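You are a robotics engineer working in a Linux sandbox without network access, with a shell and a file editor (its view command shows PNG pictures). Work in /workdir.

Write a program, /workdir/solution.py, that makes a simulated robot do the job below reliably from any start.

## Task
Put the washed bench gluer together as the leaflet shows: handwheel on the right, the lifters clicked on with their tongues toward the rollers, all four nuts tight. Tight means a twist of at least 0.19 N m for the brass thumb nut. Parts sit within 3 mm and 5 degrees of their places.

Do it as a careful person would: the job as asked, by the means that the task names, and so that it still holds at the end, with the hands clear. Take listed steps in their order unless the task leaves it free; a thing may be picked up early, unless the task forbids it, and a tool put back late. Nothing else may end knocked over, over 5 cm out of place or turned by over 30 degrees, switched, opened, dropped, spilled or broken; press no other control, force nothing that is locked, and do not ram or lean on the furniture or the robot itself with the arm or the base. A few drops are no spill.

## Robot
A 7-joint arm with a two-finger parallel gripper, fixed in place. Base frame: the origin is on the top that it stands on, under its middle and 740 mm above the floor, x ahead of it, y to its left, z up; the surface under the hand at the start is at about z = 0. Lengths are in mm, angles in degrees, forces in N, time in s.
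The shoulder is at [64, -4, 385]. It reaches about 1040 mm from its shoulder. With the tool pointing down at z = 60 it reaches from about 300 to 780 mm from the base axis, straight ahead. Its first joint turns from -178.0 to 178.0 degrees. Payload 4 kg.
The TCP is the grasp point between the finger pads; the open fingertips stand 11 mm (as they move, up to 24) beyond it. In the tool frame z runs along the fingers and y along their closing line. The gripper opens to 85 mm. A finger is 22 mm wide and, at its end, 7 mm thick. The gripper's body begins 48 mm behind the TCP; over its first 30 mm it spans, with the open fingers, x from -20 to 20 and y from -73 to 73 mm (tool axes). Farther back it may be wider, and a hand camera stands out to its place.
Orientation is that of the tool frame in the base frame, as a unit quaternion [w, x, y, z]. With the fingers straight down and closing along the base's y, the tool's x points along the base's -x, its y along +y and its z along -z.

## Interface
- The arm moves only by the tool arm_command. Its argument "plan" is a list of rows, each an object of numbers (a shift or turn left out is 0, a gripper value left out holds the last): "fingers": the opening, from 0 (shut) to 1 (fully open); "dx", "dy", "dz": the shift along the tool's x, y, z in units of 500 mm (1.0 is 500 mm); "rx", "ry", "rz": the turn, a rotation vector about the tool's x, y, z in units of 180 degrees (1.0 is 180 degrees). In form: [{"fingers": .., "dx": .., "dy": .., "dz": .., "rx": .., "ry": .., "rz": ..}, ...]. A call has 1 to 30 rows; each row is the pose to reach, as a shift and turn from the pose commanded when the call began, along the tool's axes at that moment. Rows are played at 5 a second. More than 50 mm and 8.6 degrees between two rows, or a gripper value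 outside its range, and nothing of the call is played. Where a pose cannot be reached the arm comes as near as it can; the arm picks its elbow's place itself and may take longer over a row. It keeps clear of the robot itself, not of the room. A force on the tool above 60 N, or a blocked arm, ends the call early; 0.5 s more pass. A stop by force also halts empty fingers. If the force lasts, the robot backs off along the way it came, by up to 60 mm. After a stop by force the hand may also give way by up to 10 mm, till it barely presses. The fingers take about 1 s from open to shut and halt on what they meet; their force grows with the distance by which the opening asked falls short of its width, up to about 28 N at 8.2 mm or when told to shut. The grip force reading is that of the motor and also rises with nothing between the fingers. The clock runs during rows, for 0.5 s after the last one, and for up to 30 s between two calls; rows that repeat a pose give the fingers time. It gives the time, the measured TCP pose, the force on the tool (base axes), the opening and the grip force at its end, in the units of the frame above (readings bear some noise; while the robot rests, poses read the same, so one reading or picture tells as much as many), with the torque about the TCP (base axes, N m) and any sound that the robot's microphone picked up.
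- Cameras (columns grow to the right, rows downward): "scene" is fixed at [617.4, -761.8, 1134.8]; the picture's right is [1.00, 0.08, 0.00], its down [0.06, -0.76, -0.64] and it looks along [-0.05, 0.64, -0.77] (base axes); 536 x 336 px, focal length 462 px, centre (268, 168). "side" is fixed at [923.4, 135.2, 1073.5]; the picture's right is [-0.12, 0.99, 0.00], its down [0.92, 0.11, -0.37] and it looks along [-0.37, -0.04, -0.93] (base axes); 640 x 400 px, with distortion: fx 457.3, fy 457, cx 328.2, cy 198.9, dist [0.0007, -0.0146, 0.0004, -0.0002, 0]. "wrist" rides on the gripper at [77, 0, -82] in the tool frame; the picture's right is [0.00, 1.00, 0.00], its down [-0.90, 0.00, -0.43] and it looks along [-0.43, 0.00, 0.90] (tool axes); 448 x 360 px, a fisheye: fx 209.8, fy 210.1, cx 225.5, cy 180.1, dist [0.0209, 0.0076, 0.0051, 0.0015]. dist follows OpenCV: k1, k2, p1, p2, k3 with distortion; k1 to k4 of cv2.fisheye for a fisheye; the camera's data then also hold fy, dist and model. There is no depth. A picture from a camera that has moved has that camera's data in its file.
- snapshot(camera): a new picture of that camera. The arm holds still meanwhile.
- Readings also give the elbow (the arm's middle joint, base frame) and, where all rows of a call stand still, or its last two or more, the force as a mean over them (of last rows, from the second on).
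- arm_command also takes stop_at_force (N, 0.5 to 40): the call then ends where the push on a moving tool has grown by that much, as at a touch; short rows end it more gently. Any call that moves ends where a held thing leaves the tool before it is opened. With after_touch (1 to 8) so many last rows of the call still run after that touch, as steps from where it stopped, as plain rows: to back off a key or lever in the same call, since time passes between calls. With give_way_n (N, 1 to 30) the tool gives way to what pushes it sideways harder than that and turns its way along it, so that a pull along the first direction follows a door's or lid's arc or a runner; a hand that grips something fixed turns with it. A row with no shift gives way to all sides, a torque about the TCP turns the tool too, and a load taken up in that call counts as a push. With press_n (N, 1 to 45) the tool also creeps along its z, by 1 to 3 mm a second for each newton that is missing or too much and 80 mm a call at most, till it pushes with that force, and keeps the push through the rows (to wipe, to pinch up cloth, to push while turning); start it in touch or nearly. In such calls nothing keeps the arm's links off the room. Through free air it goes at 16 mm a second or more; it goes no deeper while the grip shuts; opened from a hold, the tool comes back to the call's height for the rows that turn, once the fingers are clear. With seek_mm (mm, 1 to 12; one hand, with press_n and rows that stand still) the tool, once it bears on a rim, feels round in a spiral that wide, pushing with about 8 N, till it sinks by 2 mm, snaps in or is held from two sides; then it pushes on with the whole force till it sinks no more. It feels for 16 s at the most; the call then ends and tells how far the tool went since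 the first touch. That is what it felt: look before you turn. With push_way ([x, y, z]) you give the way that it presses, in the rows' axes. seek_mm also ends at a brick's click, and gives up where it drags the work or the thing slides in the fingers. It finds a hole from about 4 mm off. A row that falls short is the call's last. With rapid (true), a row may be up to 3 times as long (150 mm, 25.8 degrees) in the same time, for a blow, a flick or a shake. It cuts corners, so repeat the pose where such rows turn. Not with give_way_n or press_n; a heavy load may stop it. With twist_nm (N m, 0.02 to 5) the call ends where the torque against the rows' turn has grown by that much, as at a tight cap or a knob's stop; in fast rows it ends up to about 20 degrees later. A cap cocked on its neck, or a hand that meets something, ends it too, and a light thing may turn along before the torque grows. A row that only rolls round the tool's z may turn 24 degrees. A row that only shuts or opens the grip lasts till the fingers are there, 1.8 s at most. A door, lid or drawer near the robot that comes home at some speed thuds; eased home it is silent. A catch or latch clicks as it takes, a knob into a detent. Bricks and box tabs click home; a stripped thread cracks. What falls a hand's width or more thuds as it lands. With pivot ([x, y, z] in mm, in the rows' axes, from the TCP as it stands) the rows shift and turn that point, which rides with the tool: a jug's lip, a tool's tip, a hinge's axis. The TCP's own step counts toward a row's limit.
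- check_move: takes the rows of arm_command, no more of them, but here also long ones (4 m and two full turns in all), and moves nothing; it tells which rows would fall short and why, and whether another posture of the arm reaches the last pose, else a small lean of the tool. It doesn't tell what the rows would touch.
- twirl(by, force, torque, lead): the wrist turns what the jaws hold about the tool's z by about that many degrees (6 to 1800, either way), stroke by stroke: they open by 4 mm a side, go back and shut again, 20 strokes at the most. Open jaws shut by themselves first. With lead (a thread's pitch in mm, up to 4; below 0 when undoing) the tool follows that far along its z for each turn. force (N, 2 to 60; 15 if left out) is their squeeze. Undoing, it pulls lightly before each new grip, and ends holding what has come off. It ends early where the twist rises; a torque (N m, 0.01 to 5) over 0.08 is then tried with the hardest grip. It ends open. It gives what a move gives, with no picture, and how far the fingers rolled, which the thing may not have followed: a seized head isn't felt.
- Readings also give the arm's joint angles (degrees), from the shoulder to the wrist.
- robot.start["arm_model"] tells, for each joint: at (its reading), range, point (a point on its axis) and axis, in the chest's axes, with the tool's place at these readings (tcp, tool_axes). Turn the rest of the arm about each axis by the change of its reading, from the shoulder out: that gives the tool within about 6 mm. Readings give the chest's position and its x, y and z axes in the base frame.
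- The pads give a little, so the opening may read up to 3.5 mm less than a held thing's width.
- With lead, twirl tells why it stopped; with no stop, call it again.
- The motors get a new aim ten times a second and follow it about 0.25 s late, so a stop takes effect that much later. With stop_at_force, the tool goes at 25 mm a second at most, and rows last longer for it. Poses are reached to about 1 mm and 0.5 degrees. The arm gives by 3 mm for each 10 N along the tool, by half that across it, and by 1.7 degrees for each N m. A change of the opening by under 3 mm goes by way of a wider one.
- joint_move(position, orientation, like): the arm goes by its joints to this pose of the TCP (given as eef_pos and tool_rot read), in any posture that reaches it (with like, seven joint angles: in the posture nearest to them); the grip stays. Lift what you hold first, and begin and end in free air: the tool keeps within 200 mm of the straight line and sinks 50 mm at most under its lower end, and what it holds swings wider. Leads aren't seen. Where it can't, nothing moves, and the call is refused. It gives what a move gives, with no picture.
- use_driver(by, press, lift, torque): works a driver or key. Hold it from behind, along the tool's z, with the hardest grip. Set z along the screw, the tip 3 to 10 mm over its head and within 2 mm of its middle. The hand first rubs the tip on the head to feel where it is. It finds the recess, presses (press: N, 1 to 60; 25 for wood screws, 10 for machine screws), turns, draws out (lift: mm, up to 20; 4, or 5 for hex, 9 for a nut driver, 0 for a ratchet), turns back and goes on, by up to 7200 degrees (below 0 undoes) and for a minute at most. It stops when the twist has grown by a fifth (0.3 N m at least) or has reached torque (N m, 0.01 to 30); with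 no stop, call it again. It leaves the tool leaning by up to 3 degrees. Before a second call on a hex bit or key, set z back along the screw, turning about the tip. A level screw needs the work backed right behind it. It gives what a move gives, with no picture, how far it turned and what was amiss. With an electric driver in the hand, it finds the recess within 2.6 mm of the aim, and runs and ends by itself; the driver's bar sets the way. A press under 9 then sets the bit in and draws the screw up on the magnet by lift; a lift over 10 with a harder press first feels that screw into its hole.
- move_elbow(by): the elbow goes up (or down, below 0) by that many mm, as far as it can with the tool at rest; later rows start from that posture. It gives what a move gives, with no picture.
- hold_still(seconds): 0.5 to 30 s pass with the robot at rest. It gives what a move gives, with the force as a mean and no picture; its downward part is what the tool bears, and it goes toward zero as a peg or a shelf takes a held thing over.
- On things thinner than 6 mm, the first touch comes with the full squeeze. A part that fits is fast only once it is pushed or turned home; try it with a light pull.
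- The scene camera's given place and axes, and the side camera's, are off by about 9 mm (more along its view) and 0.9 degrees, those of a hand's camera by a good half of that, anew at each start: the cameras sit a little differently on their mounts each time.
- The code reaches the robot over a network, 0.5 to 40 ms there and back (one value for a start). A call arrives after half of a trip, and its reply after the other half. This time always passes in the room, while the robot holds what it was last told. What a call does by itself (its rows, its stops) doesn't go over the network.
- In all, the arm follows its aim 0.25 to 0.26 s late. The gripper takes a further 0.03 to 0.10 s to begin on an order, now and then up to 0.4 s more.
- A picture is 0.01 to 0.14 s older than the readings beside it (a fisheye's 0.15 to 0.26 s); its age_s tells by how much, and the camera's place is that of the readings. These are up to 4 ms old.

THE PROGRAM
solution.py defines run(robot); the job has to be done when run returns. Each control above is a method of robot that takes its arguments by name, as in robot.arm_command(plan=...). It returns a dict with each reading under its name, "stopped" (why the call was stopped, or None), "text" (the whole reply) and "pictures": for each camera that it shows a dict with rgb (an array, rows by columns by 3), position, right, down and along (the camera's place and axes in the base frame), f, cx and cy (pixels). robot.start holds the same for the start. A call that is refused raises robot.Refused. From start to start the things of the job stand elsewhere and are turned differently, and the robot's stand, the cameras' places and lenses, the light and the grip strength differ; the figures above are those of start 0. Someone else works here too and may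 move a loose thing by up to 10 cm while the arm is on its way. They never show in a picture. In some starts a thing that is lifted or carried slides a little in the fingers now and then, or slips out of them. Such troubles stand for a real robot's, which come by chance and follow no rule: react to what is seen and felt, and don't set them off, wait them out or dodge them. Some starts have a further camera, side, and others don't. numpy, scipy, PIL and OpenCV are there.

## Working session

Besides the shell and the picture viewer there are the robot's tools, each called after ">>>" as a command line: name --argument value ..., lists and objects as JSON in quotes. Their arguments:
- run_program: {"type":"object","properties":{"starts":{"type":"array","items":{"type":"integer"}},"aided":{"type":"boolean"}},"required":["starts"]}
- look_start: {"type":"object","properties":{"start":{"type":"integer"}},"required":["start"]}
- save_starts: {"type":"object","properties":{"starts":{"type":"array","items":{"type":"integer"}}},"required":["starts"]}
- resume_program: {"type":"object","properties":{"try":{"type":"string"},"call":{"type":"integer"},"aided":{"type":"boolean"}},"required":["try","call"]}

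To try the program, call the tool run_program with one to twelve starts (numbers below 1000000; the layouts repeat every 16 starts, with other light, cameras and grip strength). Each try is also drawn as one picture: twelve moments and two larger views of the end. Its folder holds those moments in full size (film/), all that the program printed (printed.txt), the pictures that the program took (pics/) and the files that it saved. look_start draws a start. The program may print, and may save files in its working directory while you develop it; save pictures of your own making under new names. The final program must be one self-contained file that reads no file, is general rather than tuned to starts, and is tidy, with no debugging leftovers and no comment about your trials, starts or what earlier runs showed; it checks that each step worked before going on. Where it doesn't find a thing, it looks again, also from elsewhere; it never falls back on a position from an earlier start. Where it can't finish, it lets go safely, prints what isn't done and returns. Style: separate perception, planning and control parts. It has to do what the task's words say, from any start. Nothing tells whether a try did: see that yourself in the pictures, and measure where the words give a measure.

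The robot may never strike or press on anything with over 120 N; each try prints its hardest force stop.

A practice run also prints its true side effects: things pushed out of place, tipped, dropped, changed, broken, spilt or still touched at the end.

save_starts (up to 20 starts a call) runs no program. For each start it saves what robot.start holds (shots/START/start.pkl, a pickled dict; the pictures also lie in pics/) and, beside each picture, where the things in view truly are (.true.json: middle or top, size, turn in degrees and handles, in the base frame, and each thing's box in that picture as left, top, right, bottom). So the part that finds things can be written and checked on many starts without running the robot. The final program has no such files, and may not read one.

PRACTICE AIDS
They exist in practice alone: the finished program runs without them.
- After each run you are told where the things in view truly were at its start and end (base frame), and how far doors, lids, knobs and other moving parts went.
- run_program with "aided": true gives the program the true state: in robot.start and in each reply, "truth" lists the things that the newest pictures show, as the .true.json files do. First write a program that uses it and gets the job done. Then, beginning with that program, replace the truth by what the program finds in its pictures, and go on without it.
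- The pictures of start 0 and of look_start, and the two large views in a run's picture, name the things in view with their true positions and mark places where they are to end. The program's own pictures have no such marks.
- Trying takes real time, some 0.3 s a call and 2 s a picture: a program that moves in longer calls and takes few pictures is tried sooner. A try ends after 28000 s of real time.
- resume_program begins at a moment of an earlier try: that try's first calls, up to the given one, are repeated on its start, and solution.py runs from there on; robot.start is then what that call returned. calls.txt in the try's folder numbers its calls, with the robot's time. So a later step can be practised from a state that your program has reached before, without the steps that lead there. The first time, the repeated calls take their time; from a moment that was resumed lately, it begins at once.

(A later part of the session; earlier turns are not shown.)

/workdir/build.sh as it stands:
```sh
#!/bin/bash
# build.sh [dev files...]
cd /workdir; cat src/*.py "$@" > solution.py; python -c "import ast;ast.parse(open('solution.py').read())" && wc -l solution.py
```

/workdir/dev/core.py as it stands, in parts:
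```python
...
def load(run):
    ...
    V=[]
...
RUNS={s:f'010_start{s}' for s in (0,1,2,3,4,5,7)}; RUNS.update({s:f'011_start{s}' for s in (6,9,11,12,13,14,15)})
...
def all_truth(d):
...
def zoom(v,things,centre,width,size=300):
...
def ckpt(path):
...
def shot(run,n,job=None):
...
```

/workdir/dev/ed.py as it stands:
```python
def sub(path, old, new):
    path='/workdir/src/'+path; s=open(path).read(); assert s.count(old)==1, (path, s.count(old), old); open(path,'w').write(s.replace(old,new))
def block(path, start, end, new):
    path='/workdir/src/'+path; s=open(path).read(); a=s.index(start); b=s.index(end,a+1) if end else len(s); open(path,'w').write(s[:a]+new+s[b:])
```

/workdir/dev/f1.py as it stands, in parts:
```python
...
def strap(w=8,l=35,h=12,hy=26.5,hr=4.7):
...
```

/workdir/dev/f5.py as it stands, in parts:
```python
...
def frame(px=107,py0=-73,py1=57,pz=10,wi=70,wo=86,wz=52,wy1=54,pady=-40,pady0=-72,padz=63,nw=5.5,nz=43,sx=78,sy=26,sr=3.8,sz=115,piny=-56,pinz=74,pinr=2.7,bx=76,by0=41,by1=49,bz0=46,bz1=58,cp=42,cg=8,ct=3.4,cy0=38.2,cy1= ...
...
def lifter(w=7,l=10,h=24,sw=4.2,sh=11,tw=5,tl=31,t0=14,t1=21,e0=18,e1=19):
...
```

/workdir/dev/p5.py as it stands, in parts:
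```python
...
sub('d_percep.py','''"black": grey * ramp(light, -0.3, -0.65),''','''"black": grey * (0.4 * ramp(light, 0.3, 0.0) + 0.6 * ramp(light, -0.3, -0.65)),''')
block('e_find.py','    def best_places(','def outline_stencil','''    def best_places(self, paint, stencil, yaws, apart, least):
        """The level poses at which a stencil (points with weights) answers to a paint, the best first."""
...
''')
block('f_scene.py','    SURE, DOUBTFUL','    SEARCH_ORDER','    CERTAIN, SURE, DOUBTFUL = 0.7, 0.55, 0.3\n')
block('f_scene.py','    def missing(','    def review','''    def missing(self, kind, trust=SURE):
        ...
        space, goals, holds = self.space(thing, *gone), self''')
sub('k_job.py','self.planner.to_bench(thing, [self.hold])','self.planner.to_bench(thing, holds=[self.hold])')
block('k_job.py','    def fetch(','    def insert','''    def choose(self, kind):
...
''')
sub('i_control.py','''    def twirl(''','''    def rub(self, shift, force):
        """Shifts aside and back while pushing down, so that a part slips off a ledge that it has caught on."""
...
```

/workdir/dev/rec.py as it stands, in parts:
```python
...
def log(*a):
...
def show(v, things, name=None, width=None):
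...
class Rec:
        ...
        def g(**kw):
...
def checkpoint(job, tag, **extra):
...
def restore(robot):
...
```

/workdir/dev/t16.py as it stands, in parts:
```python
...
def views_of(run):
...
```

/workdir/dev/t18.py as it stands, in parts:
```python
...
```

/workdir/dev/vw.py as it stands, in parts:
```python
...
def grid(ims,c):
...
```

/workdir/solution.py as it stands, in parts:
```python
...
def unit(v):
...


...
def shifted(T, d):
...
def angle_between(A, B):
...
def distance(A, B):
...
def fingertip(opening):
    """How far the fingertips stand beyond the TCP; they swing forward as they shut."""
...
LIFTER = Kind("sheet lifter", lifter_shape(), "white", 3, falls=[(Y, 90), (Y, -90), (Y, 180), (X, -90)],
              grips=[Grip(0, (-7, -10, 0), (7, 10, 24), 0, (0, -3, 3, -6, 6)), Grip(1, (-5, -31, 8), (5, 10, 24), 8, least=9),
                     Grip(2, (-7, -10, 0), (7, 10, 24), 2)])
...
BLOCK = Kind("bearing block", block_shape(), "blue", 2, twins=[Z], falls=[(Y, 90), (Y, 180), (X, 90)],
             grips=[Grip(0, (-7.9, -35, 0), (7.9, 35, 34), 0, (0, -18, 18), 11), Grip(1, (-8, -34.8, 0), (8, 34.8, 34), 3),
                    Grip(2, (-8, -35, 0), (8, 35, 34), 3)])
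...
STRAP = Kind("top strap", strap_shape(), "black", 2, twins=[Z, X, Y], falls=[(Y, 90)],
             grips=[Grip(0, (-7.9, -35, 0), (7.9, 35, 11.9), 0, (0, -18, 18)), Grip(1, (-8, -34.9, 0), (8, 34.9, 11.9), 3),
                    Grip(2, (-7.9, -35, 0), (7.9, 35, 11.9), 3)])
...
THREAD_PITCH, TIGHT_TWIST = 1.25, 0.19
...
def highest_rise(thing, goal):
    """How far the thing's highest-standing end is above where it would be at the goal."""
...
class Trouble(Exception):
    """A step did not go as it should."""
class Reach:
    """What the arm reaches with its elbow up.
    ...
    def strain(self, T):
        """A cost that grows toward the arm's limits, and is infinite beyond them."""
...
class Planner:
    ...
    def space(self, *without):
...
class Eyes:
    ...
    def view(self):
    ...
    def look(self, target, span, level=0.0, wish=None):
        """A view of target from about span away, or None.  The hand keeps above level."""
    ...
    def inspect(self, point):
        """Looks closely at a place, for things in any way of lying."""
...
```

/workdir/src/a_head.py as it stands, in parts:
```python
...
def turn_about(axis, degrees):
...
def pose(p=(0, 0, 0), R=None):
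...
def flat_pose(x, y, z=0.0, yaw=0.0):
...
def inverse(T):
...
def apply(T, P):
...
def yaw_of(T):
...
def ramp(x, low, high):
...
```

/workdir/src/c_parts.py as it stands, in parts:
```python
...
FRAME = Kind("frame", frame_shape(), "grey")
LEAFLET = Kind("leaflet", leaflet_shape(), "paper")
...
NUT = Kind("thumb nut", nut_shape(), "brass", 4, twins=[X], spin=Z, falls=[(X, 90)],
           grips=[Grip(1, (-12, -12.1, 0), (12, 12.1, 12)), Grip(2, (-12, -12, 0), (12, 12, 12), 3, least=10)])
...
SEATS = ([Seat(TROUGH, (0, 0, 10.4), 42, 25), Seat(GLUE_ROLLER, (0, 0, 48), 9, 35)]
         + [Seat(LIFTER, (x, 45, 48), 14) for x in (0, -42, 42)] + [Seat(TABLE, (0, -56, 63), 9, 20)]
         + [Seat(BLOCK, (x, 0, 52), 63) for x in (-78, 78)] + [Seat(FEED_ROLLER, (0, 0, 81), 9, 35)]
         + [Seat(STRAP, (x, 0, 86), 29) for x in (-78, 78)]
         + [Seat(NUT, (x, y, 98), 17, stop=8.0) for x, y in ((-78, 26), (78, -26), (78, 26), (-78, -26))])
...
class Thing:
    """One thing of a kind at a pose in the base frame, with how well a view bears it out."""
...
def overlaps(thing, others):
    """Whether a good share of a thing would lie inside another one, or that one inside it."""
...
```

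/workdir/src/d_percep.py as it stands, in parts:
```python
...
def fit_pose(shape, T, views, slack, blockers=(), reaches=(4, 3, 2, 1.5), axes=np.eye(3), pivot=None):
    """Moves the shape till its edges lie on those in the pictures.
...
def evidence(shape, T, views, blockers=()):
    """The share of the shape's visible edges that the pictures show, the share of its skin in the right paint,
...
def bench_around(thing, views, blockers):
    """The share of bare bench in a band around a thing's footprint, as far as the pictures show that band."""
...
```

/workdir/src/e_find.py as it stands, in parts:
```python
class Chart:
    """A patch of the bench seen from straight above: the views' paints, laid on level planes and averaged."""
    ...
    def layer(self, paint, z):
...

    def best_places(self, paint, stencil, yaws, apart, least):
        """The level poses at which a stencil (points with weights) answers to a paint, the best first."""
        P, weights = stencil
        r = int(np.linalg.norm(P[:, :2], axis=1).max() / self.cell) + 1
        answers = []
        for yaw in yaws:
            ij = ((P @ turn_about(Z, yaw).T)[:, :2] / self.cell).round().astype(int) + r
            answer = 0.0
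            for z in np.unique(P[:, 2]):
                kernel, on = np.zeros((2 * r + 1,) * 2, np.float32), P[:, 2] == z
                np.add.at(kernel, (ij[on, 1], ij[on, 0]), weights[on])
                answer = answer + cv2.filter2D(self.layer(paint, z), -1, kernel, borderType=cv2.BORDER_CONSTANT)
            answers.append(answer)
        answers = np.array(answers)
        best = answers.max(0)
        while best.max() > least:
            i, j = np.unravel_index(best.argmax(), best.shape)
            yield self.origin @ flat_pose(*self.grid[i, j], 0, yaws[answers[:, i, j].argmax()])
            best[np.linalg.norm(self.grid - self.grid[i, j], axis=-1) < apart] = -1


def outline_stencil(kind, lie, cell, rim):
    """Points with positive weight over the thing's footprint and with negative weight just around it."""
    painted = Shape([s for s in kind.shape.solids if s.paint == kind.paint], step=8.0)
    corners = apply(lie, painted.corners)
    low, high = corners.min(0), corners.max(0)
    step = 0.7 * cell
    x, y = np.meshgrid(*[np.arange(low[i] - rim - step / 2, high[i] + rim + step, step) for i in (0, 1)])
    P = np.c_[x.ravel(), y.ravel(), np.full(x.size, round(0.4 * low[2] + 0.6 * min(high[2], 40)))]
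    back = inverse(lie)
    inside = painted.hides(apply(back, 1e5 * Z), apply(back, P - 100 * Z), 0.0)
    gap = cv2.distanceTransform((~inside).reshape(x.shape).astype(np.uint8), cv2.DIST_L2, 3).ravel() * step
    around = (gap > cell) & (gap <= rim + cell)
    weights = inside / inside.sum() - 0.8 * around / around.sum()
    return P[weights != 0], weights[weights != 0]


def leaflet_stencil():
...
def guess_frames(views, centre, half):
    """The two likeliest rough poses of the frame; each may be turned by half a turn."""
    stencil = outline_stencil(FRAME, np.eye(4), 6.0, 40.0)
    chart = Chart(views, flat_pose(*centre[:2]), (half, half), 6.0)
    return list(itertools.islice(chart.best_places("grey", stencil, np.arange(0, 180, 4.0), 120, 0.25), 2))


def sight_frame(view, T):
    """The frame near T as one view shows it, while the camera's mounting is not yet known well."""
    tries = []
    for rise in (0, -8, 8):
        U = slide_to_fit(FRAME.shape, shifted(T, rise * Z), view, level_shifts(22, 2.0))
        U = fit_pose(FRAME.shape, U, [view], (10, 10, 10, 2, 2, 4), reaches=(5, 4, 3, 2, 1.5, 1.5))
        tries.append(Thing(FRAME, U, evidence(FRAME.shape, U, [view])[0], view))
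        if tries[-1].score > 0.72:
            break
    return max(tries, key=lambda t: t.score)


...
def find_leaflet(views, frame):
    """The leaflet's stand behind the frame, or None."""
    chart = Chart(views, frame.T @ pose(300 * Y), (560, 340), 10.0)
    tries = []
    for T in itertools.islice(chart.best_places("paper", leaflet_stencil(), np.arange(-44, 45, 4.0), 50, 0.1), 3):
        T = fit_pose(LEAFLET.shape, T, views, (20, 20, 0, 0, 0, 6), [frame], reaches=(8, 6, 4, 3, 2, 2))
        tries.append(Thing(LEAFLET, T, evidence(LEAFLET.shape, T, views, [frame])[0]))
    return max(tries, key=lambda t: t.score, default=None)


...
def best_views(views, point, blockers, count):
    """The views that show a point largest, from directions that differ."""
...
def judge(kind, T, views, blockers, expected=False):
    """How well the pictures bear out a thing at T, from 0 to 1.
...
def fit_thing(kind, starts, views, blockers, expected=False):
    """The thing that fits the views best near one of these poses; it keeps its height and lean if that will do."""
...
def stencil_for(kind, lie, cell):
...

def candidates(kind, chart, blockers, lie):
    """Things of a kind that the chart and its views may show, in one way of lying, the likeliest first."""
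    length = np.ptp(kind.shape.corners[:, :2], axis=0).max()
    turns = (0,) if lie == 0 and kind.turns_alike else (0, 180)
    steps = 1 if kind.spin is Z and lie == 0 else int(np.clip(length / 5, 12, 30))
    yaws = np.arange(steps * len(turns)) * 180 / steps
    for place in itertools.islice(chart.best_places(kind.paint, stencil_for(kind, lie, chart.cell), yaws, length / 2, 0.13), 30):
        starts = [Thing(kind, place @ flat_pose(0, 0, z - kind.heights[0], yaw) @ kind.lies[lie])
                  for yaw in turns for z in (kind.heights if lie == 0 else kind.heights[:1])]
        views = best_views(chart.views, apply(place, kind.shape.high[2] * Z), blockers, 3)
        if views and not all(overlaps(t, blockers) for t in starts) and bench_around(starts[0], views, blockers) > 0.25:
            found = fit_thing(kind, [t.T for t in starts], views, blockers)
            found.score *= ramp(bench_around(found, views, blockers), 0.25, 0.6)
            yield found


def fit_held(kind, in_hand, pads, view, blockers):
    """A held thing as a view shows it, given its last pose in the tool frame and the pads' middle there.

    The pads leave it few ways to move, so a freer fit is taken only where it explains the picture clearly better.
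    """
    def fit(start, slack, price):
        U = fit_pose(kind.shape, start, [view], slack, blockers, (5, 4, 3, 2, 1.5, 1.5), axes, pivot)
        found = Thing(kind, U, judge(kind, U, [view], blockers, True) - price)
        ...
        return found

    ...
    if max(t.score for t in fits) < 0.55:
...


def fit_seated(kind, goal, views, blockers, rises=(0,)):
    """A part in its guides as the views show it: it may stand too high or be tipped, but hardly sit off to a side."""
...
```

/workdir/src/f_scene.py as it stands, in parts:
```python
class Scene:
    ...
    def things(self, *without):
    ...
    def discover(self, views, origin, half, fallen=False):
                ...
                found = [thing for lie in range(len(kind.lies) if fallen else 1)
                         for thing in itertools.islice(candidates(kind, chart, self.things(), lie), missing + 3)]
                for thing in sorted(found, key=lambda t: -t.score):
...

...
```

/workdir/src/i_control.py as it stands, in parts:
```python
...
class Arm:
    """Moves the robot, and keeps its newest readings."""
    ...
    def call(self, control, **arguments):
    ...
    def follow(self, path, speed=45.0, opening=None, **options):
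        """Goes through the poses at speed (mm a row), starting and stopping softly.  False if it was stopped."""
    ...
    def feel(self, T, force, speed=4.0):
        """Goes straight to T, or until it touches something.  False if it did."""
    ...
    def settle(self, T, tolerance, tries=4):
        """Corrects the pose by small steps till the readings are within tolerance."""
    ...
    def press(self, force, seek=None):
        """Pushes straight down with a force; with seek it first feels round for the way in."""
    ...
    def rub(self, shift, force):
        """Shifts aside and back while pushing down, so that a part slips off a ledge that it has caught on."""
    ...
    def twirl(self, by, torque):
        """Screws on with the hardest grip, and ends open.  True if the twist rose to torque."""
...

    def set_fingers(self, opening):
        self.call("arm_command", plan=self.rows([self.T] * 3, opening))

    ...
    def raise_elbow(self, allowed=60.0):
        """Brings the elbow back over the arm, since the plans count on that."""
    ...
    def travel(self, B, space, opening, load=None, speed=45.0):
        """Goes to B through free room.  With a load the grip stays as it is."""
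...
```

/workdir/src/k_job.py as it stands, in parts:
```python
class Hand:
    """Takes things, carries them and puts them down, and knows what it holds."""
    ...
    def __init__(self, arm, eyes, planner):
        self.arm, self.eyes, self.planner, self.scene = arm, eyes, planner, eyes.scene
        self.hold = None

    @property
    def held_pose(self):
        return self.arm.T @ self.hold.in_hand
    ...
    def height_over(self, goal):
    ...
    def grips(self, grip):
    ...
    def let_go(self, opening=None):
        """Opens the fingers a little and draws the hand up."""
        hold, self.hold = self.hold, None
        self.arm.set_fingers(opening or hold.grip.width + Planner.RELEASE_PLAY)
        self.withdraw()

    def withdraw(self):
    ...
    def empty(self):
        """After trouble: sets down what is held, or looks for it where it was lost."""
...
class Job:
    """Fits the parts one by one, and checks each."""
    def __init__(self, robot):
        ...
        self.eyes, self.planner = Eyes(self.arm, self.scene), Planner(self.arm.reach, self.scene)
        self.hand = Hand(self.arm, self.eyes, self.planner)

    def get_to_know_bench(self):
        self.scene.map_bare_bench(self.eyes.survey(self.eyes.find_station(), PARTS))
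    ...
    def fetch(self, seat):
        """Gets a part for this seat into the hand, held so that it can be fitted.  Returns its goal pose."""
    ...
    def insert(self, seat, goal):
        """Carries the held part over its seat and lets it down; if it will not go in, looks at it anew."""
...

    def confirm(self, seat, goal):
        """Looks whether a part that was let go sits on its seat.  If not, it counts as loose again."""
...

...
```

```bash
cd /workdir/dev; cat > p6.py <<'EOF'
from ed import *
block('e_find.py','    def best_places(','def outline_stencil','''    def answers(self, paint, P, weights, yaws):
        """How a stencil (points with weights) answers to a paint, for each yaw and each cell."""
        r = int(np.linalg.norm(P[:, :2], axis=1).max() / self.cell) + 1
        answers = np.zeros((len(yaws), *self.grid.shape[:2]), np.float32)
        for (answer, yaw), z in itertools.product(zip(answers, yaws), np.unique(P[:, 2])):
            kernel, on = np.zeros((2 * r + 1,) * 2, np.float32), P[:, 2] == z
            i, j = ((P[on] @ turn_about(Z, yaw).T)[:, 1::-1] / self.cell).round().astype(int).T + r
            np.add.at(kernel, (i, j), weights[on])
            answer += cv2.filter2D(self.layer(paint, z), -1, kernel, borderType=cv2.BORDER_CONSTANT)
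        return answers

    def peaks(self, answers, yaws, count, apart, least):
        """The level poses with the best answers, the best first."""
        best, places = answers.max(0), []
        while len(places) < count and best.max() > least:
            i, j = np.unravel_index(best.argmax(), best.shape)
            places.append(self.origin @ flat_pose(*self.grid[i, j], 0, yaws[answers[:, i, j].argmax()]))
            best[np.linalg.norm(self.grid - self.grid[i, j], axis=-1) < apart] = -1
        return places


''')
block('e_find.py','    stencil = outline_stencil(FRAME','def sight_frame','''    chart, yaws = Chart(views, flat_pose(*centre[:2]), (half, half), 6.0), np.arange(0, 180, 4.0)
    return chart.peaks(chart.answers("grey", *outline_stencil(FRAME, np.eye(4), 6.0, 40.0), yaws), yaws, 2, 120, 0.25)


''')
block('e_find.py','    chart = Chart(views, frame.T @ pose(300','        T = fit_pose(LEAFLET','''    chart, yaws = Chart(views, frame.T @ pose(300 * Y), (560, 340), 10.0), np.arange(-44, 45, 4.0)
    tries = []
    for T in chart.peaks(chart.answers("paper", *leaflet_stencil(), yaws), yaws, 3, 50, 0.1):
''')
block('e_find.py','def candidates(','def fit_held','''def candidates(kind, chart, blockers, lie, wanted):
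    """Things of a kind that the chart and its views may show in one way of lying, till enough are found."""
    length = np.ptp(kind.shape.corners[:, :2], axis=0).max()
    turns = (0,) if lie == 0 and kind.turns_alike else (0, 180)
    steps = 1 if kind.spin is Z and lie == 0 else int(np.clip(length / 5, 12, 30))
    yaws = np.arange(steps * len(turns)) * 180 / steps
    P, weights = stencil_for(kind, lie, chart.cell)
    bench = chart.answers("bench", P, np.minimum(weights, 0) / np.minimum(weights, 0).sum(), yaws)
    found = []
    for place in chart.peaks(chart.answers(kind.paint, P, weights, yaws) * ramp(bench, 0.2, 0.6), yaws, 20, length / 2, 0.12):
        starts = [Thing(kind, place @ flat_pose(0, 0, z - kind.heights[0], yaw) @ kind.lies[lie])
                  for yaw in turns for z in (kind.heights if lie == 0 else kind.heights[:1])]
        views = best_views(chart.views, apply(place, kind.shape.high[2] * Z), blockers, 3)
        if views and not all(overlaps(t, blockers + [t for t in found if t.score > 0.7]) for t in starts):
            found.append(fit_thing(kind, [t.T for t in starts], views, blockers))
            found[-1].score *= ramp(bench_around(found[-1], views, blockers), 0.25, 0.6)
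        if len(found) > wanted + 4 or sum(t.score > 0.7 for t in found) >= wanted:
            break
    return found


''')
sub('f_scene.py','itertools.islice(candidates(kind, chart, self.things(), lie), missing + 3)]','candidates(kind, chart, self.things(), lie, missing)]')
EOF
python p6.py; (python t18.py 023_start0 023_start5 023_start15 025_start3 1 4 7 9 > /tmp/a.txt 2>&1 & python t18.py  025_start2 025_start6 025_start14 11 12 13 14 15 > /tmp/b.txt 2>&1; wait); cat /tmp/a.txt /tmp/b.txt | cut -c1-300
```

```text
023_start0 f:roller 0.51[-212.   33.] R:rest 0.51 MISS ['lue roller', 'table rest'] 18
023_start5  MISS ['ring block'] 12
023_start15 f:roller 0.49[-290.  -21.] f:roller 0.47[-226.  -18.] R:rest 0.36 MISS ['lue roller', ' thumb nut', ' thumb nut'] 18
025_start3 f:table 0.44[-226. -119.] R:block 0.44 f:block 0.43[-1. 74.] MISS ['lue roller'] 16
1 f:roller 0.44[-270.   28.] MISS ['lue roller', 'table rest'] 14
4 f:roller 0.54[-322.   -1.] f:lifter 0.48[-319. -109.] MISS ['lue roller', 'table rest'] 18
7 R:roller 0.66 f:roller 0.49[-249.   -4.] MISS ['lue roller', 'ring block', 'table rest', 'oller rest'] 19
9 R:trough 0.70 R:block 0.56 R:roller 0.53 MISS ['ring block'] 15
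025_start2 R:table 0.64 R:roller 0.66 R:trough 0.69 R:rest 0.65 R:lifter 0.67 R:lifter 0.65 MISS ['lue roller', 'table rest'] 23
025_start6 R:lifter 0.69 f:roller 0.47[-263.   25.] MISS ['lue roller', 'ring block'] 19
025_start14 R:rest 0.66 f:roller 0.47[-237.   33.] MISS ['lue roller', 'table rest'] 16
11 R:rest 0.63 f:roller 0.48[-342.   37.] f:rest 0.45[535. -59.] MISS ['lue roller'] 13
12 R:trough 0.68 MISS [] 13
13  MISS [] 13
14  MISS ['table rest'] 14
15 f:table 0.51[-358. -145.] f:roller 0.46[-245.  -18.] MISS ['lue roller', ' thumb nut'] 17
```

```bash
cd /workdir/dev; cat > p7.py <<'EOF'
from ed import *
block('e_find.py','    def peaks(','def outline_stencil','''    def peaks(self, answers, yaws, count, apart, least, merit=1.0):
        """The level poses at which the answers peak, ranked by answer times merit."""
        best, ranked = answers.max(0), (answers * merit).max(0)
        size = 2 * int(apart / self.cell) + 1
        highest = cv2.dilate(best, cv2.getStructuringElement(cv2.MORPH_ELLIPSE, (size, size)))
        cells = sorted(zip(*np.nonzero((best == highest) & (best > least))), key=lambda cell: -ranked[cell])
        return [self.origin @ flat_pose(*self.grid[i, j], 0, yaws[answers[:, i, j].argmax()]) for i, j in cells[:count]]


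''')
sub('e_find.py','''    for place in chart.peaks(chart.answers(kind.paint, P, weights, yaws) * ramp(bench, 0.2, 0.6), yaws, 20, length / 2, 0.12):''',
'''    for place in chart.peaks(chart.answers(kind.paint, P, weights, yaws), yaws, 20, 0.35 * length, 0.13, ramp(bench, -0.1, 0.65)):''')
EOF
python p7.py; (python t18.py 023_start0 023_start5 023_start15 025_start3 1 4 7 9 > /tmp/a.txt 2>&1 & python t18.py  025_start2 025_start6 025_start14 11 12 13 14 15 > /tmp/b.txt 2>&1; wait); cat /tmp/a.txt /tmp/b.txt | cut -c1-300
```

```text
023_start0  MISS ['table rest'] 17
023_start5 R:roller 0.70 MISS [] 12
023_start15  MISS [' thumb nut'] 18
025_start3 f:table 0.44[-226. -119.] MISS [] 16
1  MISS ['table rest'] 13
4 R:roller 0.62 MISS ['table rest'] 14
7 R:roller 0.67 MISS ['table rest'] 13
9 R:trough 0.70 MISS [] 13
025_start2 R:table 0.64 R:roller 0.57 R:roller 0.66 R:trough 0.69 R:rest 0.67 R:lifter 0.67 R:lifter 0.65 f:table 0.50[-189.  234.] MISS ['table rest'] 25
025_start6 R:lifter 0.69 MISS [] 17
025_start14  MISS ['table rest'] 15
11 R:roller 0.69 R:rest 0.65 f:rest 0.45[535. -59.] MISS [] 16
12 R:trough 0.68 f:trough 0.45[ 79. 240.] MISS [] 14
13  MISS [] 13
14  MISS ['table rest'] 13
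15 f:table 0.51[-358. -145.] MISS [' thumb nut'] 10
```

```bash
cd /workdir/dev; cat > t17.py <<'EOF'
from core import *
exec(open('t16.py').read().split('for run in')[0].split('\n',1)[1])
ims=[]
job,V=views_of('023_start15'); t=Thing(NUT,job.scene.frame.T@pose((195,-157,0)))
print([(u['name'],apply(inverse(job.scene.frame.T),u['centre']).round()) for u in all_truth(load(RUNS[15])[0]) if np.linalg.norm(u['centre']-t.middle)<90])
for v in best_views(V,t.middle,job.scene.fixed,3): ims.append(zoom(v,[t],t.middle,220,330))
cv2.imwrite('/workdir/v/a.png',np.hstack(ims)[...,::-1])
EOF
python t17.py; cd ..; ls runs/025_start3/c_*snug*; grep -E "twirl|nut |grip " runs/025_start3/log.txt | tail -12 | sed -E 's/ t=[0-9.]+ p=\[[^]]*\]//' | cut -c1-250
```

```text
[('feed table', array([ 177., -134.,   22.])), ('brass thumb nut', array([ 150., -130.,    6.])), ('brass thumb nut', array([ 195., -157.,    6.]))]
runs/025_start3/c_0609_snug11.pkl
[569] grip 24.5 24.2 off [ 0.62  0.13 -0.64] force 22.7
[587] nut 0.9 6.83 False [319.2, -115.1, 696.9]
   [590] twirl 0 {'by': 1800.0, 'force': 60, 'torque': 0.13, 'lead': 1.25} f=[0.0, 0.2, 0.0] m=[-0.04, -0.01, -0.03] w=37.8 q7=-163 fingers rolled: 820.0 | strokes: 6
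[592] nut 0.86 4.12 False [396.7, 17.4, 634.9]
   [594] twirl 0 {'by': 1385.3047244424251, 'force': 60, 'torque': 0.13, 'lead': 1.25} f=[-0.1, 0.8, 0.1] m=[0.0, 0.0, 0.0] w=37.8 q7=-161 fingers rolled: 720.0 | strokes: 5
[596] nut 0.87 1.46 False [402.9, 18.2, 627.8]
   [599] twirl 0 {'by': 619.0676838821123, 'force': 60, 'torque': 0.13, 'lead': 1.25} f=[0.8, -0.7, -0.3] m=[-0.03, -0.02, -0.02] w=37.8 q7=-78 fingers rolled: 619.0 | strokes: 5
[601] nut 0.83 0.01 False [365.0, -46.0, 669.2]
   [604] twirl 0 {'by': 202.66587232473103, 'force': 60, 'torque': 0.13, 'lead': 1.25} f=[-0.9, 0.2, 0.4] m=[-0.03, 0.03, 0.04] w=37.8 q7=-81 fingers rolled: 2.0 | strokes: 2 | stopped: the twist at the wrist rose to the torque asked for
[606] nut 0.85 0.07 True [368.4, -40.5, 668.3]
   [610] twirl 0 {'by': 90.0, 'force': 60, 'torque': 0.38, 'lead': 1.25} f=[0.3, -0.1, 0.5] m=[-0.01, 0.01, 0.0] w=36.7 q7=-157 fingers rolled: 90.0 | strokes: 2
   [611] twirl 0 {'by': 45.0, 'force': 60, 'torque': 0.2, 'lead': 1.25} f=[1.1, 0.2, -0.4] m=[0.01, -0.01, -0.03] w=37.7 q7=-114 fingers rolled: 1.0 | strokes: 2 | stopped: the twist at the wrist rose to the torque asked for
```

View /workdir/v/a.png

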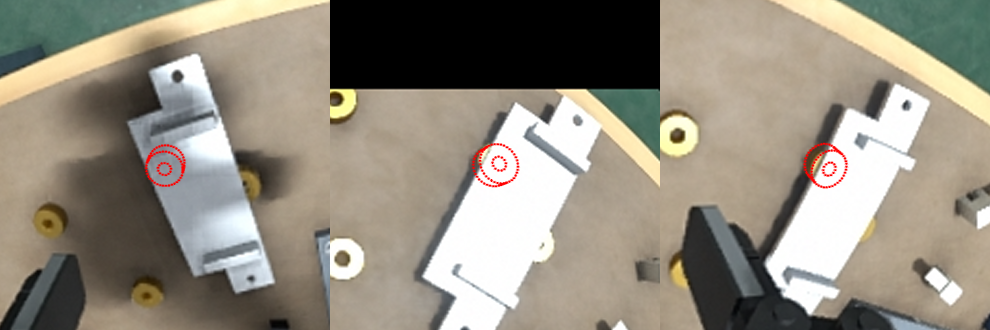

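```bash
cd /workdir; cat > dev/e9.py <<'EOF'

def run(robot):
    arm = Arm(robot); P = arm.T[:3, 3].copy()
    def yaw():
        tr = robot.snapshot(camera='wrist').get('truth') or []
        n = [t for t in tr if 'nut' in t['name'] and np.linalg.norm(np.subtract(t['centre'], P)) < 40]
        return n[0]['yaw'] if n else None
    def mz(n=10, s=0.5):
        v = []
        for _ in range(n): arm.call('hold_still', seconds=s); v.append(arm.reply['wrist_torque'][2])
        return np.round(np.mean(v), 3), np.round(np.std(v), 3)
    def push(steps, by):
        arm.set_fingers(0); y0 = yaw_of(arm.T); out = []
        for k in range(steps):
            arm.call('arm_command', plan=[{'rz': by / 360}, {'rz': by / 180}])
            out.append(f'{(y0 - yaw_of(arm.T)) % 360:.0f}:{mz(8)[0]}')
        print('  ', ' '.join(out), 'w', arm.opening, 'gf', arm.reply['grip_force'])
        arm.set_fingers(36); print('yaw', yaw())
    def back(by):
        arm.follow([arm.T @ pose(R=turn_about(Z, -by))], 20.0)
    print('zero', mz(16), mz(8, 3.0), 'yaw', yaw())
    back(60); push(12, 4.0)
    back(48)
    for k in range(3):
        s = arm.twirl(90, 0.38); print('twirl', s, arm.reply['fingers rolled'], yaw())
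    back(100); push(6, 2.0)
EOF
./build.sh dev/e9.py
```

```text
1925 solution.py
```

>>> resume_program --try "025_start3" --call 609 --aided true

```text
start 3: the program ran to its end; ended at 1358 s after 202 calls; force stops 0; side effects: none; picture: runs/027_start3/film.png
truly, at the start (base frame, mm): glue trough middle [702.0, -228.0, 14.0], turned 142.0 degrees; brass glue roller middle [655.0, -328.0, 25.0], turned 55.0 degrees; rubber feed roller middle [618.0, -390.0, 24.0], turned 55.0 degrees; blue bearing block middle [374.0, -191.0, 17.0], turned 65.0 degrees; black top strap middle [293.0, -47.0, 6.0], turned 162.0 degrees; blue bearing block middle [382.0, 45.0, 17.0], turned 149.0 degrees; black top strap middle [181.0, 201.0, 6.0], turned -73.0 degrees; feed table middle [327.0, 205.0, 10.0], turned -31.0 degrees; brass thumb nut middle [490.0, -10.0, 6.0], turned -52.0 degrees; brass thumb nut middle [465.0, 50.0, 6.0], turned -75.0 degrees; brass thumb nut middle [413.0, 153.0, 6.0], turned 138.0 degrees; brass thumb nut middle [248.0, 120.0, 6.0], turned -97.0 degrees; white sheet lifter middle [614.0, -25.0, 12.0], turned -129.0 degrees; white sheet lifter middle [591.0, -86.0, 12.0], turned -147.0 degrees; white sheet lifter middle [540.0, 34.0, 12.0], turned -5.0 degrees; leaflet middle [310.0, -388.0, 133.0], turned 147.0 degrees
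truly, at the end (base frame, mm): glue trough middle [443.0, -145.0, 24.0], turned 135.0 degrees; brass glue roller middle [438.0, -141.0, 48.0], turned 45.0 degrees; rubber feed roller middle [443.0, -145.0, 81.0], turned 45.0 degrees; blue bearing block middle [386.0, -90.0, 69.0], turned -45.0 degrees; black top strap middle [498.0, -200.0, 92.0], turned -45.0 degrees; blue bearing block middle [498.0, -200.0, 69.0], turned 135.0 degrees; black top strap middle [388.0, -90.0, 92.0], turned -45.0 degrees; feed table middle [474.0, -113.0, 73.0], turned 135.0 degrees; brass thumb nut middle [479.0, -218.0, 104.0], turned 167.0 degrees; brass thumb nut middle [465.0, 50.0, 6.0], turned -75.0 degrees; brass thumb nut middle [413.0, 153.0, 6.0], turned 138.0 degrees; brass thumb nut middle [248.0, 120.0, 6.0], turned -97.0 degrees; white sheet lifter middle [447.0, -199.0, 60.0], turned 135.0 degrees; white sheet lifter middle [418.0, -169.0, 60.0], turned 135.0 degrees; white sheet lifter middle [388.0, -139.0, 60.0], turned 135.0 degrees; leaflet middle [310.0, -388.0, 133.0], turned 147.0 degrees
zero (np.float64(-0.003), np.float64(0.022)) (np.float64(-0.011), np.float64(0.02)) yaw 175.0
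   4:0.054 8:0.074 12:0.068 16:0.07 19:0.046 24:0.016 28:-0.002 32:-0.046 36:0.055 39:0.1 44:0.073 48:0.056 w 24.8 gf 23.1
yaw 168.0
twirl False 90.0 168.0
twirl False 90.0 167.0
twirl False 90.0 167.0
   2:0.074 4:0.05 6:0.032 8:0.019 10:-0.002 12:-0.025 w 24.7 gf 23.3
yaw 167.0
```

```bash
cd /workdir; cat > dev/e9.py <<'EOF'

def run(robot):
    arm = Arm(robot); P = arm.T[:3, 3].copy(); H = arm.T.copy()
    def yaw():
        tr = robot.snapshot(camera='wrist').get('truth') or []
        n = [t for t in tr if 'nut' in t['name'] and np.linalg.norm(np.subtract(t['centre'], P)) < 40]
        return n[0]['yaw'] if n else None
    def home():
        arm.set_fingers(36); arm.follow([H @ pose(R=turn_about(Z, -50))], 20.0); arm.settle(H @ pose(R=turn_about(Z, -50)), 0.5, 2)
    def roll(per, rows, tw, shut=True):
        home()
        if shut: arm.set_fingers(0)
        y0 = yaw_of(arm.T)
        arm.call('arm_command', plan=[{'rz': per * (k + 1) / 180} for k in range(rows)], **({'twist_nm': tw} if tw else {}))
        r = f"{tw}:{'STOP' if arm.stopped else '-'} {(y0 - yaw_of(arm.T) + 180) % 360 - 180:.0f} m{arm.reply['wrist_torque'][2]}"
        if shut: arm.set_fingers(36); r += f' y{yaw()}'
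        return r
    print('free', [roll(1.5, 30, tw, False) for tw in (0.02, 0.03, 0.05, 0.08)])
    print('undo', roll(-2, 25, None))
    for tw in (0.04, 0.04, 0.08, 0.08, 0.12, 0.12, 0.16, 0.16, 0.2, 0.2, 0.24, 0.24, 0.28, 0.28, 0.34): print(roll(1.3, 30, tw), end=' | ')
    print()
    print('fast', [roll(8, 12, tw) for tw in (0.2, 0.24, 0.28, 0.34, 0.4)])
    print('faster', [roll(22, 5, tw) for tw in (None, None)])
    home()
    for tw in (0.2, 0.24, 0.28, 0.32): print('twirl', tw, arm.twirl(45, tw), arm.reply['fingers rolled'], yaw(), end=' | '); home()
EOF
./build.sh dev/e9.py
```

```text
1924 solution.py
```

>>> resume_program --try "025_start3" --call 609 --aided true

```text
start 3: the program ran to its end; ended at 1491 s after 217 calls; force stops 0; side effects: none; picture: runs/028_start3/film.png
truly, at the start (base frame, mm): glue trough middle [702.0, -228.0, 14.0], turned 142.0 degrees; brass glue roller middle [655.0, -328.0, 25.0], turned 55.0 degrees; rubber feed roller middle [618.0, -390.0, 24.0], turned 55.0 degrees; blue bearing block middle [374.0, -191.0, 17.0], turned 65.0 degrees; black top strap middle [293.0, -47.0, 6.0], turned 162.0 degrees; blue bearing block middle [382.0, 45.0, 17.0], turned 149.0 degrees; black top strap middle [181.0, 201.0, 6.0], turned -73.0 degrees; feed table middle [327.0, 205.0, 10.0], turned -31.0 degrees; brass thumb nut middle [490.0, -10.0, 6.0], turned -52.0 degrees; brass thumb nut middle [465.0, 50.0, 6.0], turned -75.0 degrees; brass thumb nut middle [413.0, 153.0, 6.0], turned 138.0 degrees; brass thumb nut middle [248.0, 120.0, 6.0], turned -97.0 degrees; white sheet lifter middle [614.0, -25.0, 12.0], turned -129.0 degrees; white sheet lifter middle [591.0, -86.0, 12.0], turned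 -147.0 degrees; white sheet lifter middle [540.0, 34.0, 12.0], turned -5.0 degrees; leaflet middle [310.0, -388.0, 133.0], turned 147.0 degrees
truly, at the end (base frame, mm): glue trough middle [443.0, -145.0, 24.0], turned 135.0 degrees; brass glue roller middle [438.0, -141.0, 48.0], turned 45.0 degrees; rubber feed roller middle [443.0, -145.0, 81.0], turned 45.0 degrees; blue bearing block middle [386.0, -90.0, 69.0], turned -45.0 degrees; black top strap middle [498.0, -200.0, 92.0], turned -45.0 degrees; blue bearing block middle [498.0, -200.0, 69.0], turned 135.0 degrees; black top strap middle [388.0, -90.0, 92.0], turned -45.0 degrees; feed table middle [474.0, -113.0, 73.0], turned 135.0 degrees; brass thumb nut middle [479.0, -218.0, 104.0], turned 163.0 degrees; brass thumb nut middle [465.0, 50.0, 6.0], turned -75.0 degrees; brass thumb nut middle [413.0, 153.0, 6.0], turned 138.0 degrees; brass thumb nut middle [248.0, 120.0, 6.0], turned -97.0 degrees; white sheet lifter middle [447.0, -199.0, 60.0], turned 135.0 degrees; white sheet lifter middle [418.0, -169.0, 60.0], turned 135.0 degrees; white sheet lifter middle [388.0, -139.0, 60.0], turned 135.0 degrees; leaflet middle [310.0, -388.0, 133.0], turned 147.0 degrees
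free ['0.02:- 45 m0.0', '0.03:- 45 m0.03', '0.05:- 45 m-0.02', '0.08:- 45 m-0.02']
undo None:- -50 m0.01 y-144.0
0.04:STOP 18 m-0.05 y-163.0 | 0.04:STOP 1 m-0.04 y-164.0 | 0.08:STOP 10 m-0.04 y-174.0 | 0.08:STOP 1 m-0.06 y-174.0 | 0.12:STOP 14 m-0.09 y-179.0 | 0.12:STOP 1 m-0.06 y180.0 | 0.16:STOP 22 m-0.07 y174.0 | 0.16:STOP 1 m-0.06 y174.0 | 0.2:STOP 24 m0.0 y173.0 | 0.2:STOP 0 m-0.04 y172.0 | 0.24:STOP 27 m0.0 y171.0 | 0.24:STOP 28 m-0.01 y170.0 | 0.28:- 39 m0.16 y169.0 | 0.28:- 38 m0.2 y167.0 | 0.34:- 39 m0.18 y166.0 | 
fast ['0.2:STOP 3 m0.01 y166.0', '0.24:STOP 5 m0.01 y166.0', '0.28:- 96 m0.24 y165.0', '0.34:- 96 m0.2 y165.0', '0.4:- 95 m0.24 y165.0']
faster ['None:- 110 m0.08 y164.0', 'None:- 110 m0.02 y164.0']
twirl 0.2 False 45.0 164.0 | twirl 0.24 True 2.0 164.0 | twirl 0.28 False 45.0 164.0 | twirl 0.32 False 45.0 163.0 |
```

```bash
cd /workdir/dev; cat > t20.py <<'EOF'
from core import *
import re
res={}
for run in sys.argv[1:]:
    for f in sorted(glob.glob(f'/workdir/runs/{run}/c_*done*.pkl')):
        n=int(f.split('c_')[-1][:4]); k=int(re.search(r'done(\d+)',f)[1]); job,_=ckpt(f.split('runs/')[1]); sc=job.scene
        m=max(int(g[-8:-4]) for g in glob.glob(f'/workdir/runs/{run}/s_*.pkl') if int(g[-8:-4])<n); v=shot(run,m,job)
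        for j in range(k,min(k+3,15)):
            seat=SEATS[j]; goal=sc.frame.T@seat.place; B=sc.things(sc.fitted[-1]) if j==k else sc.things()
            if evidence(seat.kind.shape,goal,[v],B)[2]<.4: continue
            t=fit_seated(seat.kind,goal,[v],B,(0,4,8) if seat.kind is NUT else (0,))
            res.setdefault((seat.kind.name,j==k),[]).append((t.score,judge(seat.kind,t.T,[v],B),evidence(seat.kind.shape,t.T,[v],B)[1]))
for k in sorted(res):
    a=np.array(res[k]); print(k,len(a),'min' if k[1] else 'max',a.min(0) if k[1] else a.max(0))
EOF
python t20.py 023_start0 023_start5 023_start15 025_start3 025_start2 025_start6 025_start14
```

```text
('bearing block', False) 24 max [0.21 0.   0.  ]
('bearing block', True) 12 min [0.71 0.71 0.83]
('feed roller', False) 12 max [0.32 0.06 0.13]
('feed roller', True) 6 min [0.76 0.76 0.93]
('feed table', False) 13 max [0.23 0.23 0.82]
('feed table', True) 6 min [0.75 0.75 0.99]
('glue roller', False) 7 max [0.21 0.21 0.38]
('glue roller', True) 7 min [0.81 0.81 0.89]
('glue trough', True) 7 min [0.77 0.77 1.  ]
('sheet lifter', False) 42 max [0.39 0.39 0.58]
('sheet lifter', True) 20 min [0.83 0.83 0.84]
('thumb nut', False) 18 max [0.21 0.1  0.24]
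('thumb nut', True) 4 min [0.8  0.8  0.83]
('top strap', False) 16 max [0.81 0.63 0.33]
('top strap', True) 10 min [0.63 0.63 0.87]
```

```bash
cd /workdir/dev; cat > p8.py <<'EOF'
from ed import *
sub('i_control.py','''    def set_fingers(''','''    def wrench(self, by, torque):
        """Rolls slowly with the hardest grip, which may slip, then opens and goes back.  True if the twist rose to torque."""
        start, opening = self.T, self.opening
        self.set_fingers(0)
        self.call("arm_command", plan=[{"rz": by / 180 * (i + 1) / 30} for i in range(30)], twist_nm=torque)
        firm = "twist" in str(self.stopped)
        self.set_fingers(opening)
        self.follow([start])
        self.settle(start, 0.7, 2)
        return firm

    def set_fingers(''')
block('k_job.py','    def confirm(',None,'''    def release(self, seat, goal):
        """Pushes the part home where it needs that, and lets go of it."""
        if seat.kind is LIFTER and not self.clicked():
            self.arm.press(10.0)
        if seat.kind in (BLOCK, STRAP):
            self.arm.rub(2.0 * unit(seat.place[0, 3] * self.scene.frame.T[:3, 0]), 6.0)
            log("rub", self.hand.height_over(goal))
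        self.hand.let_go()
        self.arm.set_fingers(Arm.FULL_OPENING)

    def clicked(self):
        return self.arm.sounds[-1:] == ["snap"]

    def is_on(self, seat):
        """Looks whether a part sits on this seat.  One that stands too high there counts as loose again."""
        kind, goal, others = seat.kind, self.goal_of(seat), self.scene.things()
        target, views = apply(goal, kind.middle), []
        for roll in (None, 70, -70):
            at_hand = roll is None and np.linalg.norm(self.arm.T[:3, 3] - target) < 130
            views += filter(None, [self.eyes.view() if at_hand else self.eyes.look(target, 200, wish=roll and (0, roll))])
            found = fit_seated(kind, goal, views, others, np.arange(0, seat.stop + 1, 4.0))
            rise = highest_rise(found, goal)
            log("confirm", found.score, "rise", rise, angle_between(found.T, goal))
            show(views[-1], [Thing(kind, goal), found])
            if found.score > 0.5 and -3.0 < rise < seat.stop + 3.0:
                return True
        if found.score > 0.42 and -4.0 < rise < seat.stop + 4.0:
            return True
        found = fit_seated(kind, goal, views, others, np.arange(0, seat.entry + 1, 4.0))
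        if found.score > 0.5 and highest_rise(found, goal) > 0 and not overlaps(found, self.scene.loose):
            self.scene.loose.append(found)
        return False

    def goal_of(self, seat):
        return self.scene.frame.T @ seat.place

    def go_over(self, point, opening, rolls):
        """Puts the upright fingers' tips 30 mm over a point of the gluer, and returns the pose that would touch it."""
        tools = [pose(point, self.scene.frame.T[:3, :3] @ turn_about(Z, roll) @ Reach.DOWN) @ pose(-fingertip(opening) * Z)
                 for roll in rolls]
        tool = min(tools, key=lambda T: self.arm.reach.strain(T) + angle_between(T, self.arm.T) / 90)
        self.arm.travel(shifted(tool, 30 * Z), self.planner.space(), opening)
        return tool

    def click_home(self, lifter):
        """Presses on a lifter's back with shut fingers."""
        tool = self.go_over(apply(lifter.T, LIFTER.shape.high * Z), 0.0, range(0, 360, 90))
        self.arm.feel(shifted(tool, -4 * Z), 10.0, 2.0)
        self.hand.withdraw()

    def screw_down(self, nut):
        """Runs a nut that sits on its thread down to the strap."""
        arm, width, height, stiff = self.arm, NUT.grips[0].width, 7.5, False
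        self.go_over(nut.T[:3, 3] + (height + 2.5) * Z, width + 12, range(0, 360, 15))
        arm.raise_elbow(25.0)
        for _ in range(8):
            found = fit_seated(NUT, nut.T, [self.eyes.view()], self.scene.things(nut), (height, 0, 4, 8))
            if found.score > 0.4:
                height = max(found.T[2, 3] - nut.T[2, 3], 0)
            log("nut", found.score, height, stiff, arm.reply["elbow"])
            tool = pose(nut.T[:3, 3] + (height + 2.5 + fingertip(width)) * Z, turn_about(Z, yaw_of(arm.T)) @ Reach.DOWN)
            if distance(arm.T, tool) > 4 and not arm.feel(tool, 5.0, 3.0):
                raise Trouble("the fingers do not get round a thumb nut")
            arm.settle(tool, 0.7, 2)
            if stiff and height < 2.0:
                return
            stiff = arm.twirl(height / THREAD_PITCH * 360 + 200, 0.13)
            height = max(height - arm.reply["fingers rolled"] / 360 * THREAD_PITCH, 0)
        raise Trouble("a thumb nut does not run down its thread")

    def tighten(self):
        """Turns the nut between the fingers on, stroke by stroke, then tests that it stands the twist asked for."""
        checkpoint(self, f"snug{len(self.scene.fitted)}")
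        arm = self.arm
        arm.follow([arm.T @ pose(R=turn_about(Z, min(arm.reply["joint angles"][6] + 65, 0)))])
        for _ in range(3):
            for _ in range(4):
                arm.wrench(90, TIGHT_TWIST + 0.14)
            if arm.wrench(60, TIGHT_TWIST + 0.03):
                return
        self.flaws.append("a thumb nut may not be tight")

    def secure(self, seat, part):
        """Clicks on or screws down a part that sits on its seat."""
        if seat.kind is LIFTER and not self.clicked():
            self.click_home(part)
        if seat.kind is NUT:
            self.screw_down(part)
            self.tighten()
            self.hand.withdraw()

    def place(self, seat):
        """Gets a part onto its seat, trying anew after trouble."""
        for tries_left in range(7, -1, -1):
            goal = None
            try:
                self.hand.empty()
                goal = self.fetch(seat)
                self.arm.sounds.clear()
                self.insert(seat, goal)
                self.release(seat, goal)
            except Trouble as trouble:
                log("TROUBLE", trouble)
                if not tries_left:
                    raise
                with contextlib.suppress(Trouble):
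                    self.hand.empty()
            near = np.linalg.norm((self.hand.parted_at - self.goal_of(seat)[:3, 3])[:2]) < 100
            if goal is not None and self.hand.hold is None and near and self.is_on(seat):
                return
        raise Trouble(f"the {seat.kind.name} does not stay on its seat")

    def fit(self, seat):
        self.place(seat)
        part = Thing(seat.kind, self.goal_of(seat))
        self.scene.loose = [t for t in self.scene.loose if not overlaps(t, [part])]
        self.scene.fitted.append(part)
        for tries_left in (2, 1, 0):
            try:
                self.secure(seat, part)
                return self.todo.remove(seat)
            except Trouble as trouble:
                log("TROUBLE", trouble)
                if not tries_left:
                    raise
                self.hand.withdraw()

    def look_over(self):
        """Checks from two sides that the parts in sight are all still in their places."""
        target = apply(self.scene.frame.T, 70 * Z)
        views = list(filter(None, [self.eyes.look(target, 220, wish=(0, roll)) for roll in (60, -60)]))
        for part in self.scene.fitted:
            others = self.scene.things(part)
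            if evidence(part.shape, part.T, views, others)[2] > 0.5:
                found = fit_seated(part.kind, part.T, views, others)
                log("final", part.kind.name, found.score, highest_rise(found, part.T))
                if found.score < 0.35 or abs(highest_rise(found, part.T)) > 4.0:
                    self.flaws.append(f"a {part.kind.name} does not look in place")

    def stand_clear(self):
        """Sets down what is still held, and takes the hand up out of the way."""
        with contextlib.suppress(Trouble):
            self.hand.empty()
        if self.hand.hold is None and self.arm.T[2, 3] < 220:
            with contextlib.suppress(Trouble):
                self.arm.feel(shifted(self.arm.T, (220 - self.arm.T[2, 3]) * Z), 10.0, 5.0)


def run(robot):
    job = Job(robot)
    try:
        job.get_to_know_bench()
        for seat in SEATS:
            job.fit(seat)
        job.look_over()
    except Trouble as trouble:
        job.flaws.append(f"{trouble}; still to fit: {', '.join(seat.kind.name for seat in job.todo)}")
    finally:
        job.stand_clear()
    print("Not done: " + "; ".join(job.flaws) if job.flaws else "The bench gluer is put together.")
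''')
sub('k_job.py','''        self.hand = Hand(self.arm, self.eyes, self.planner)
''','''        self.hand = Hand(self.arm, self.eyes, self.planner)
        self.todo, self.flaws = list(SEATS), []
''')
sub('k_job.py','''        self.hold = None

    @property
    def held_pose''','''        self.hold, self.parted_at = None, np.zeros(3)

    @property
    def held_pose''')
sub('k_job.py','''        hold, self.hold = self.hold, None
        self.arm.set_fingers(opening or''','''        hold, self.hold, self.parted_at = self.hold, None, self.held_pose[:3, 3]
        self.arm.set_fingers(opening or''')
sub('k_job.py','''        self.hold = None
        self.eyes.inspect(place)
''','''        self.hold, self.parted_at = None, place
        self.eyes.inspect(place)
''')
EOF
python p8.py; cat > e8.py <<'EOF'

@dev
def run(robot):
    extra = {}
    if robot.start['clock'] < 1:
        job = Job(robot)
        job.get_to_know_bench()
        log('frame', job.scene.frame.T[:3, 3], yaw_of(job.scene.frame.T), 'mount', job.eyes.mount[:3, 3], job.eyes.offset)
        log([(t.kind.name.split()[-1], round(float(t.score), 2)) for t in job.scene.fixed[3:] + job.scene.loose])
        checkpoint(job, 'survey')
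    else:
        job, extra = restore(robot)
    if QUICK:
        Job.screw_down = lambda s, nut: setattr(nut, 'T', shifted(nut.T, 7.5 * Z)); Job.tighten = lambda s: None
    for seat in SEATS[len(job.scene.fitted):UPTO]:
        job.fit(seat)
        checkpoint(job, f'done{SEATS.index(seat)}')
    if not QUICK: job.look_over()
    job.stand_clear()
    return f'ok {job.flaws}'
UPTO, QUICK = 15, False
EOF
cd ..; ./build.sh dev/rec.py dev/e8.py; python -m pyflakes solution.py 2>/dev/null | head
```

```text
2078 solution.py
```

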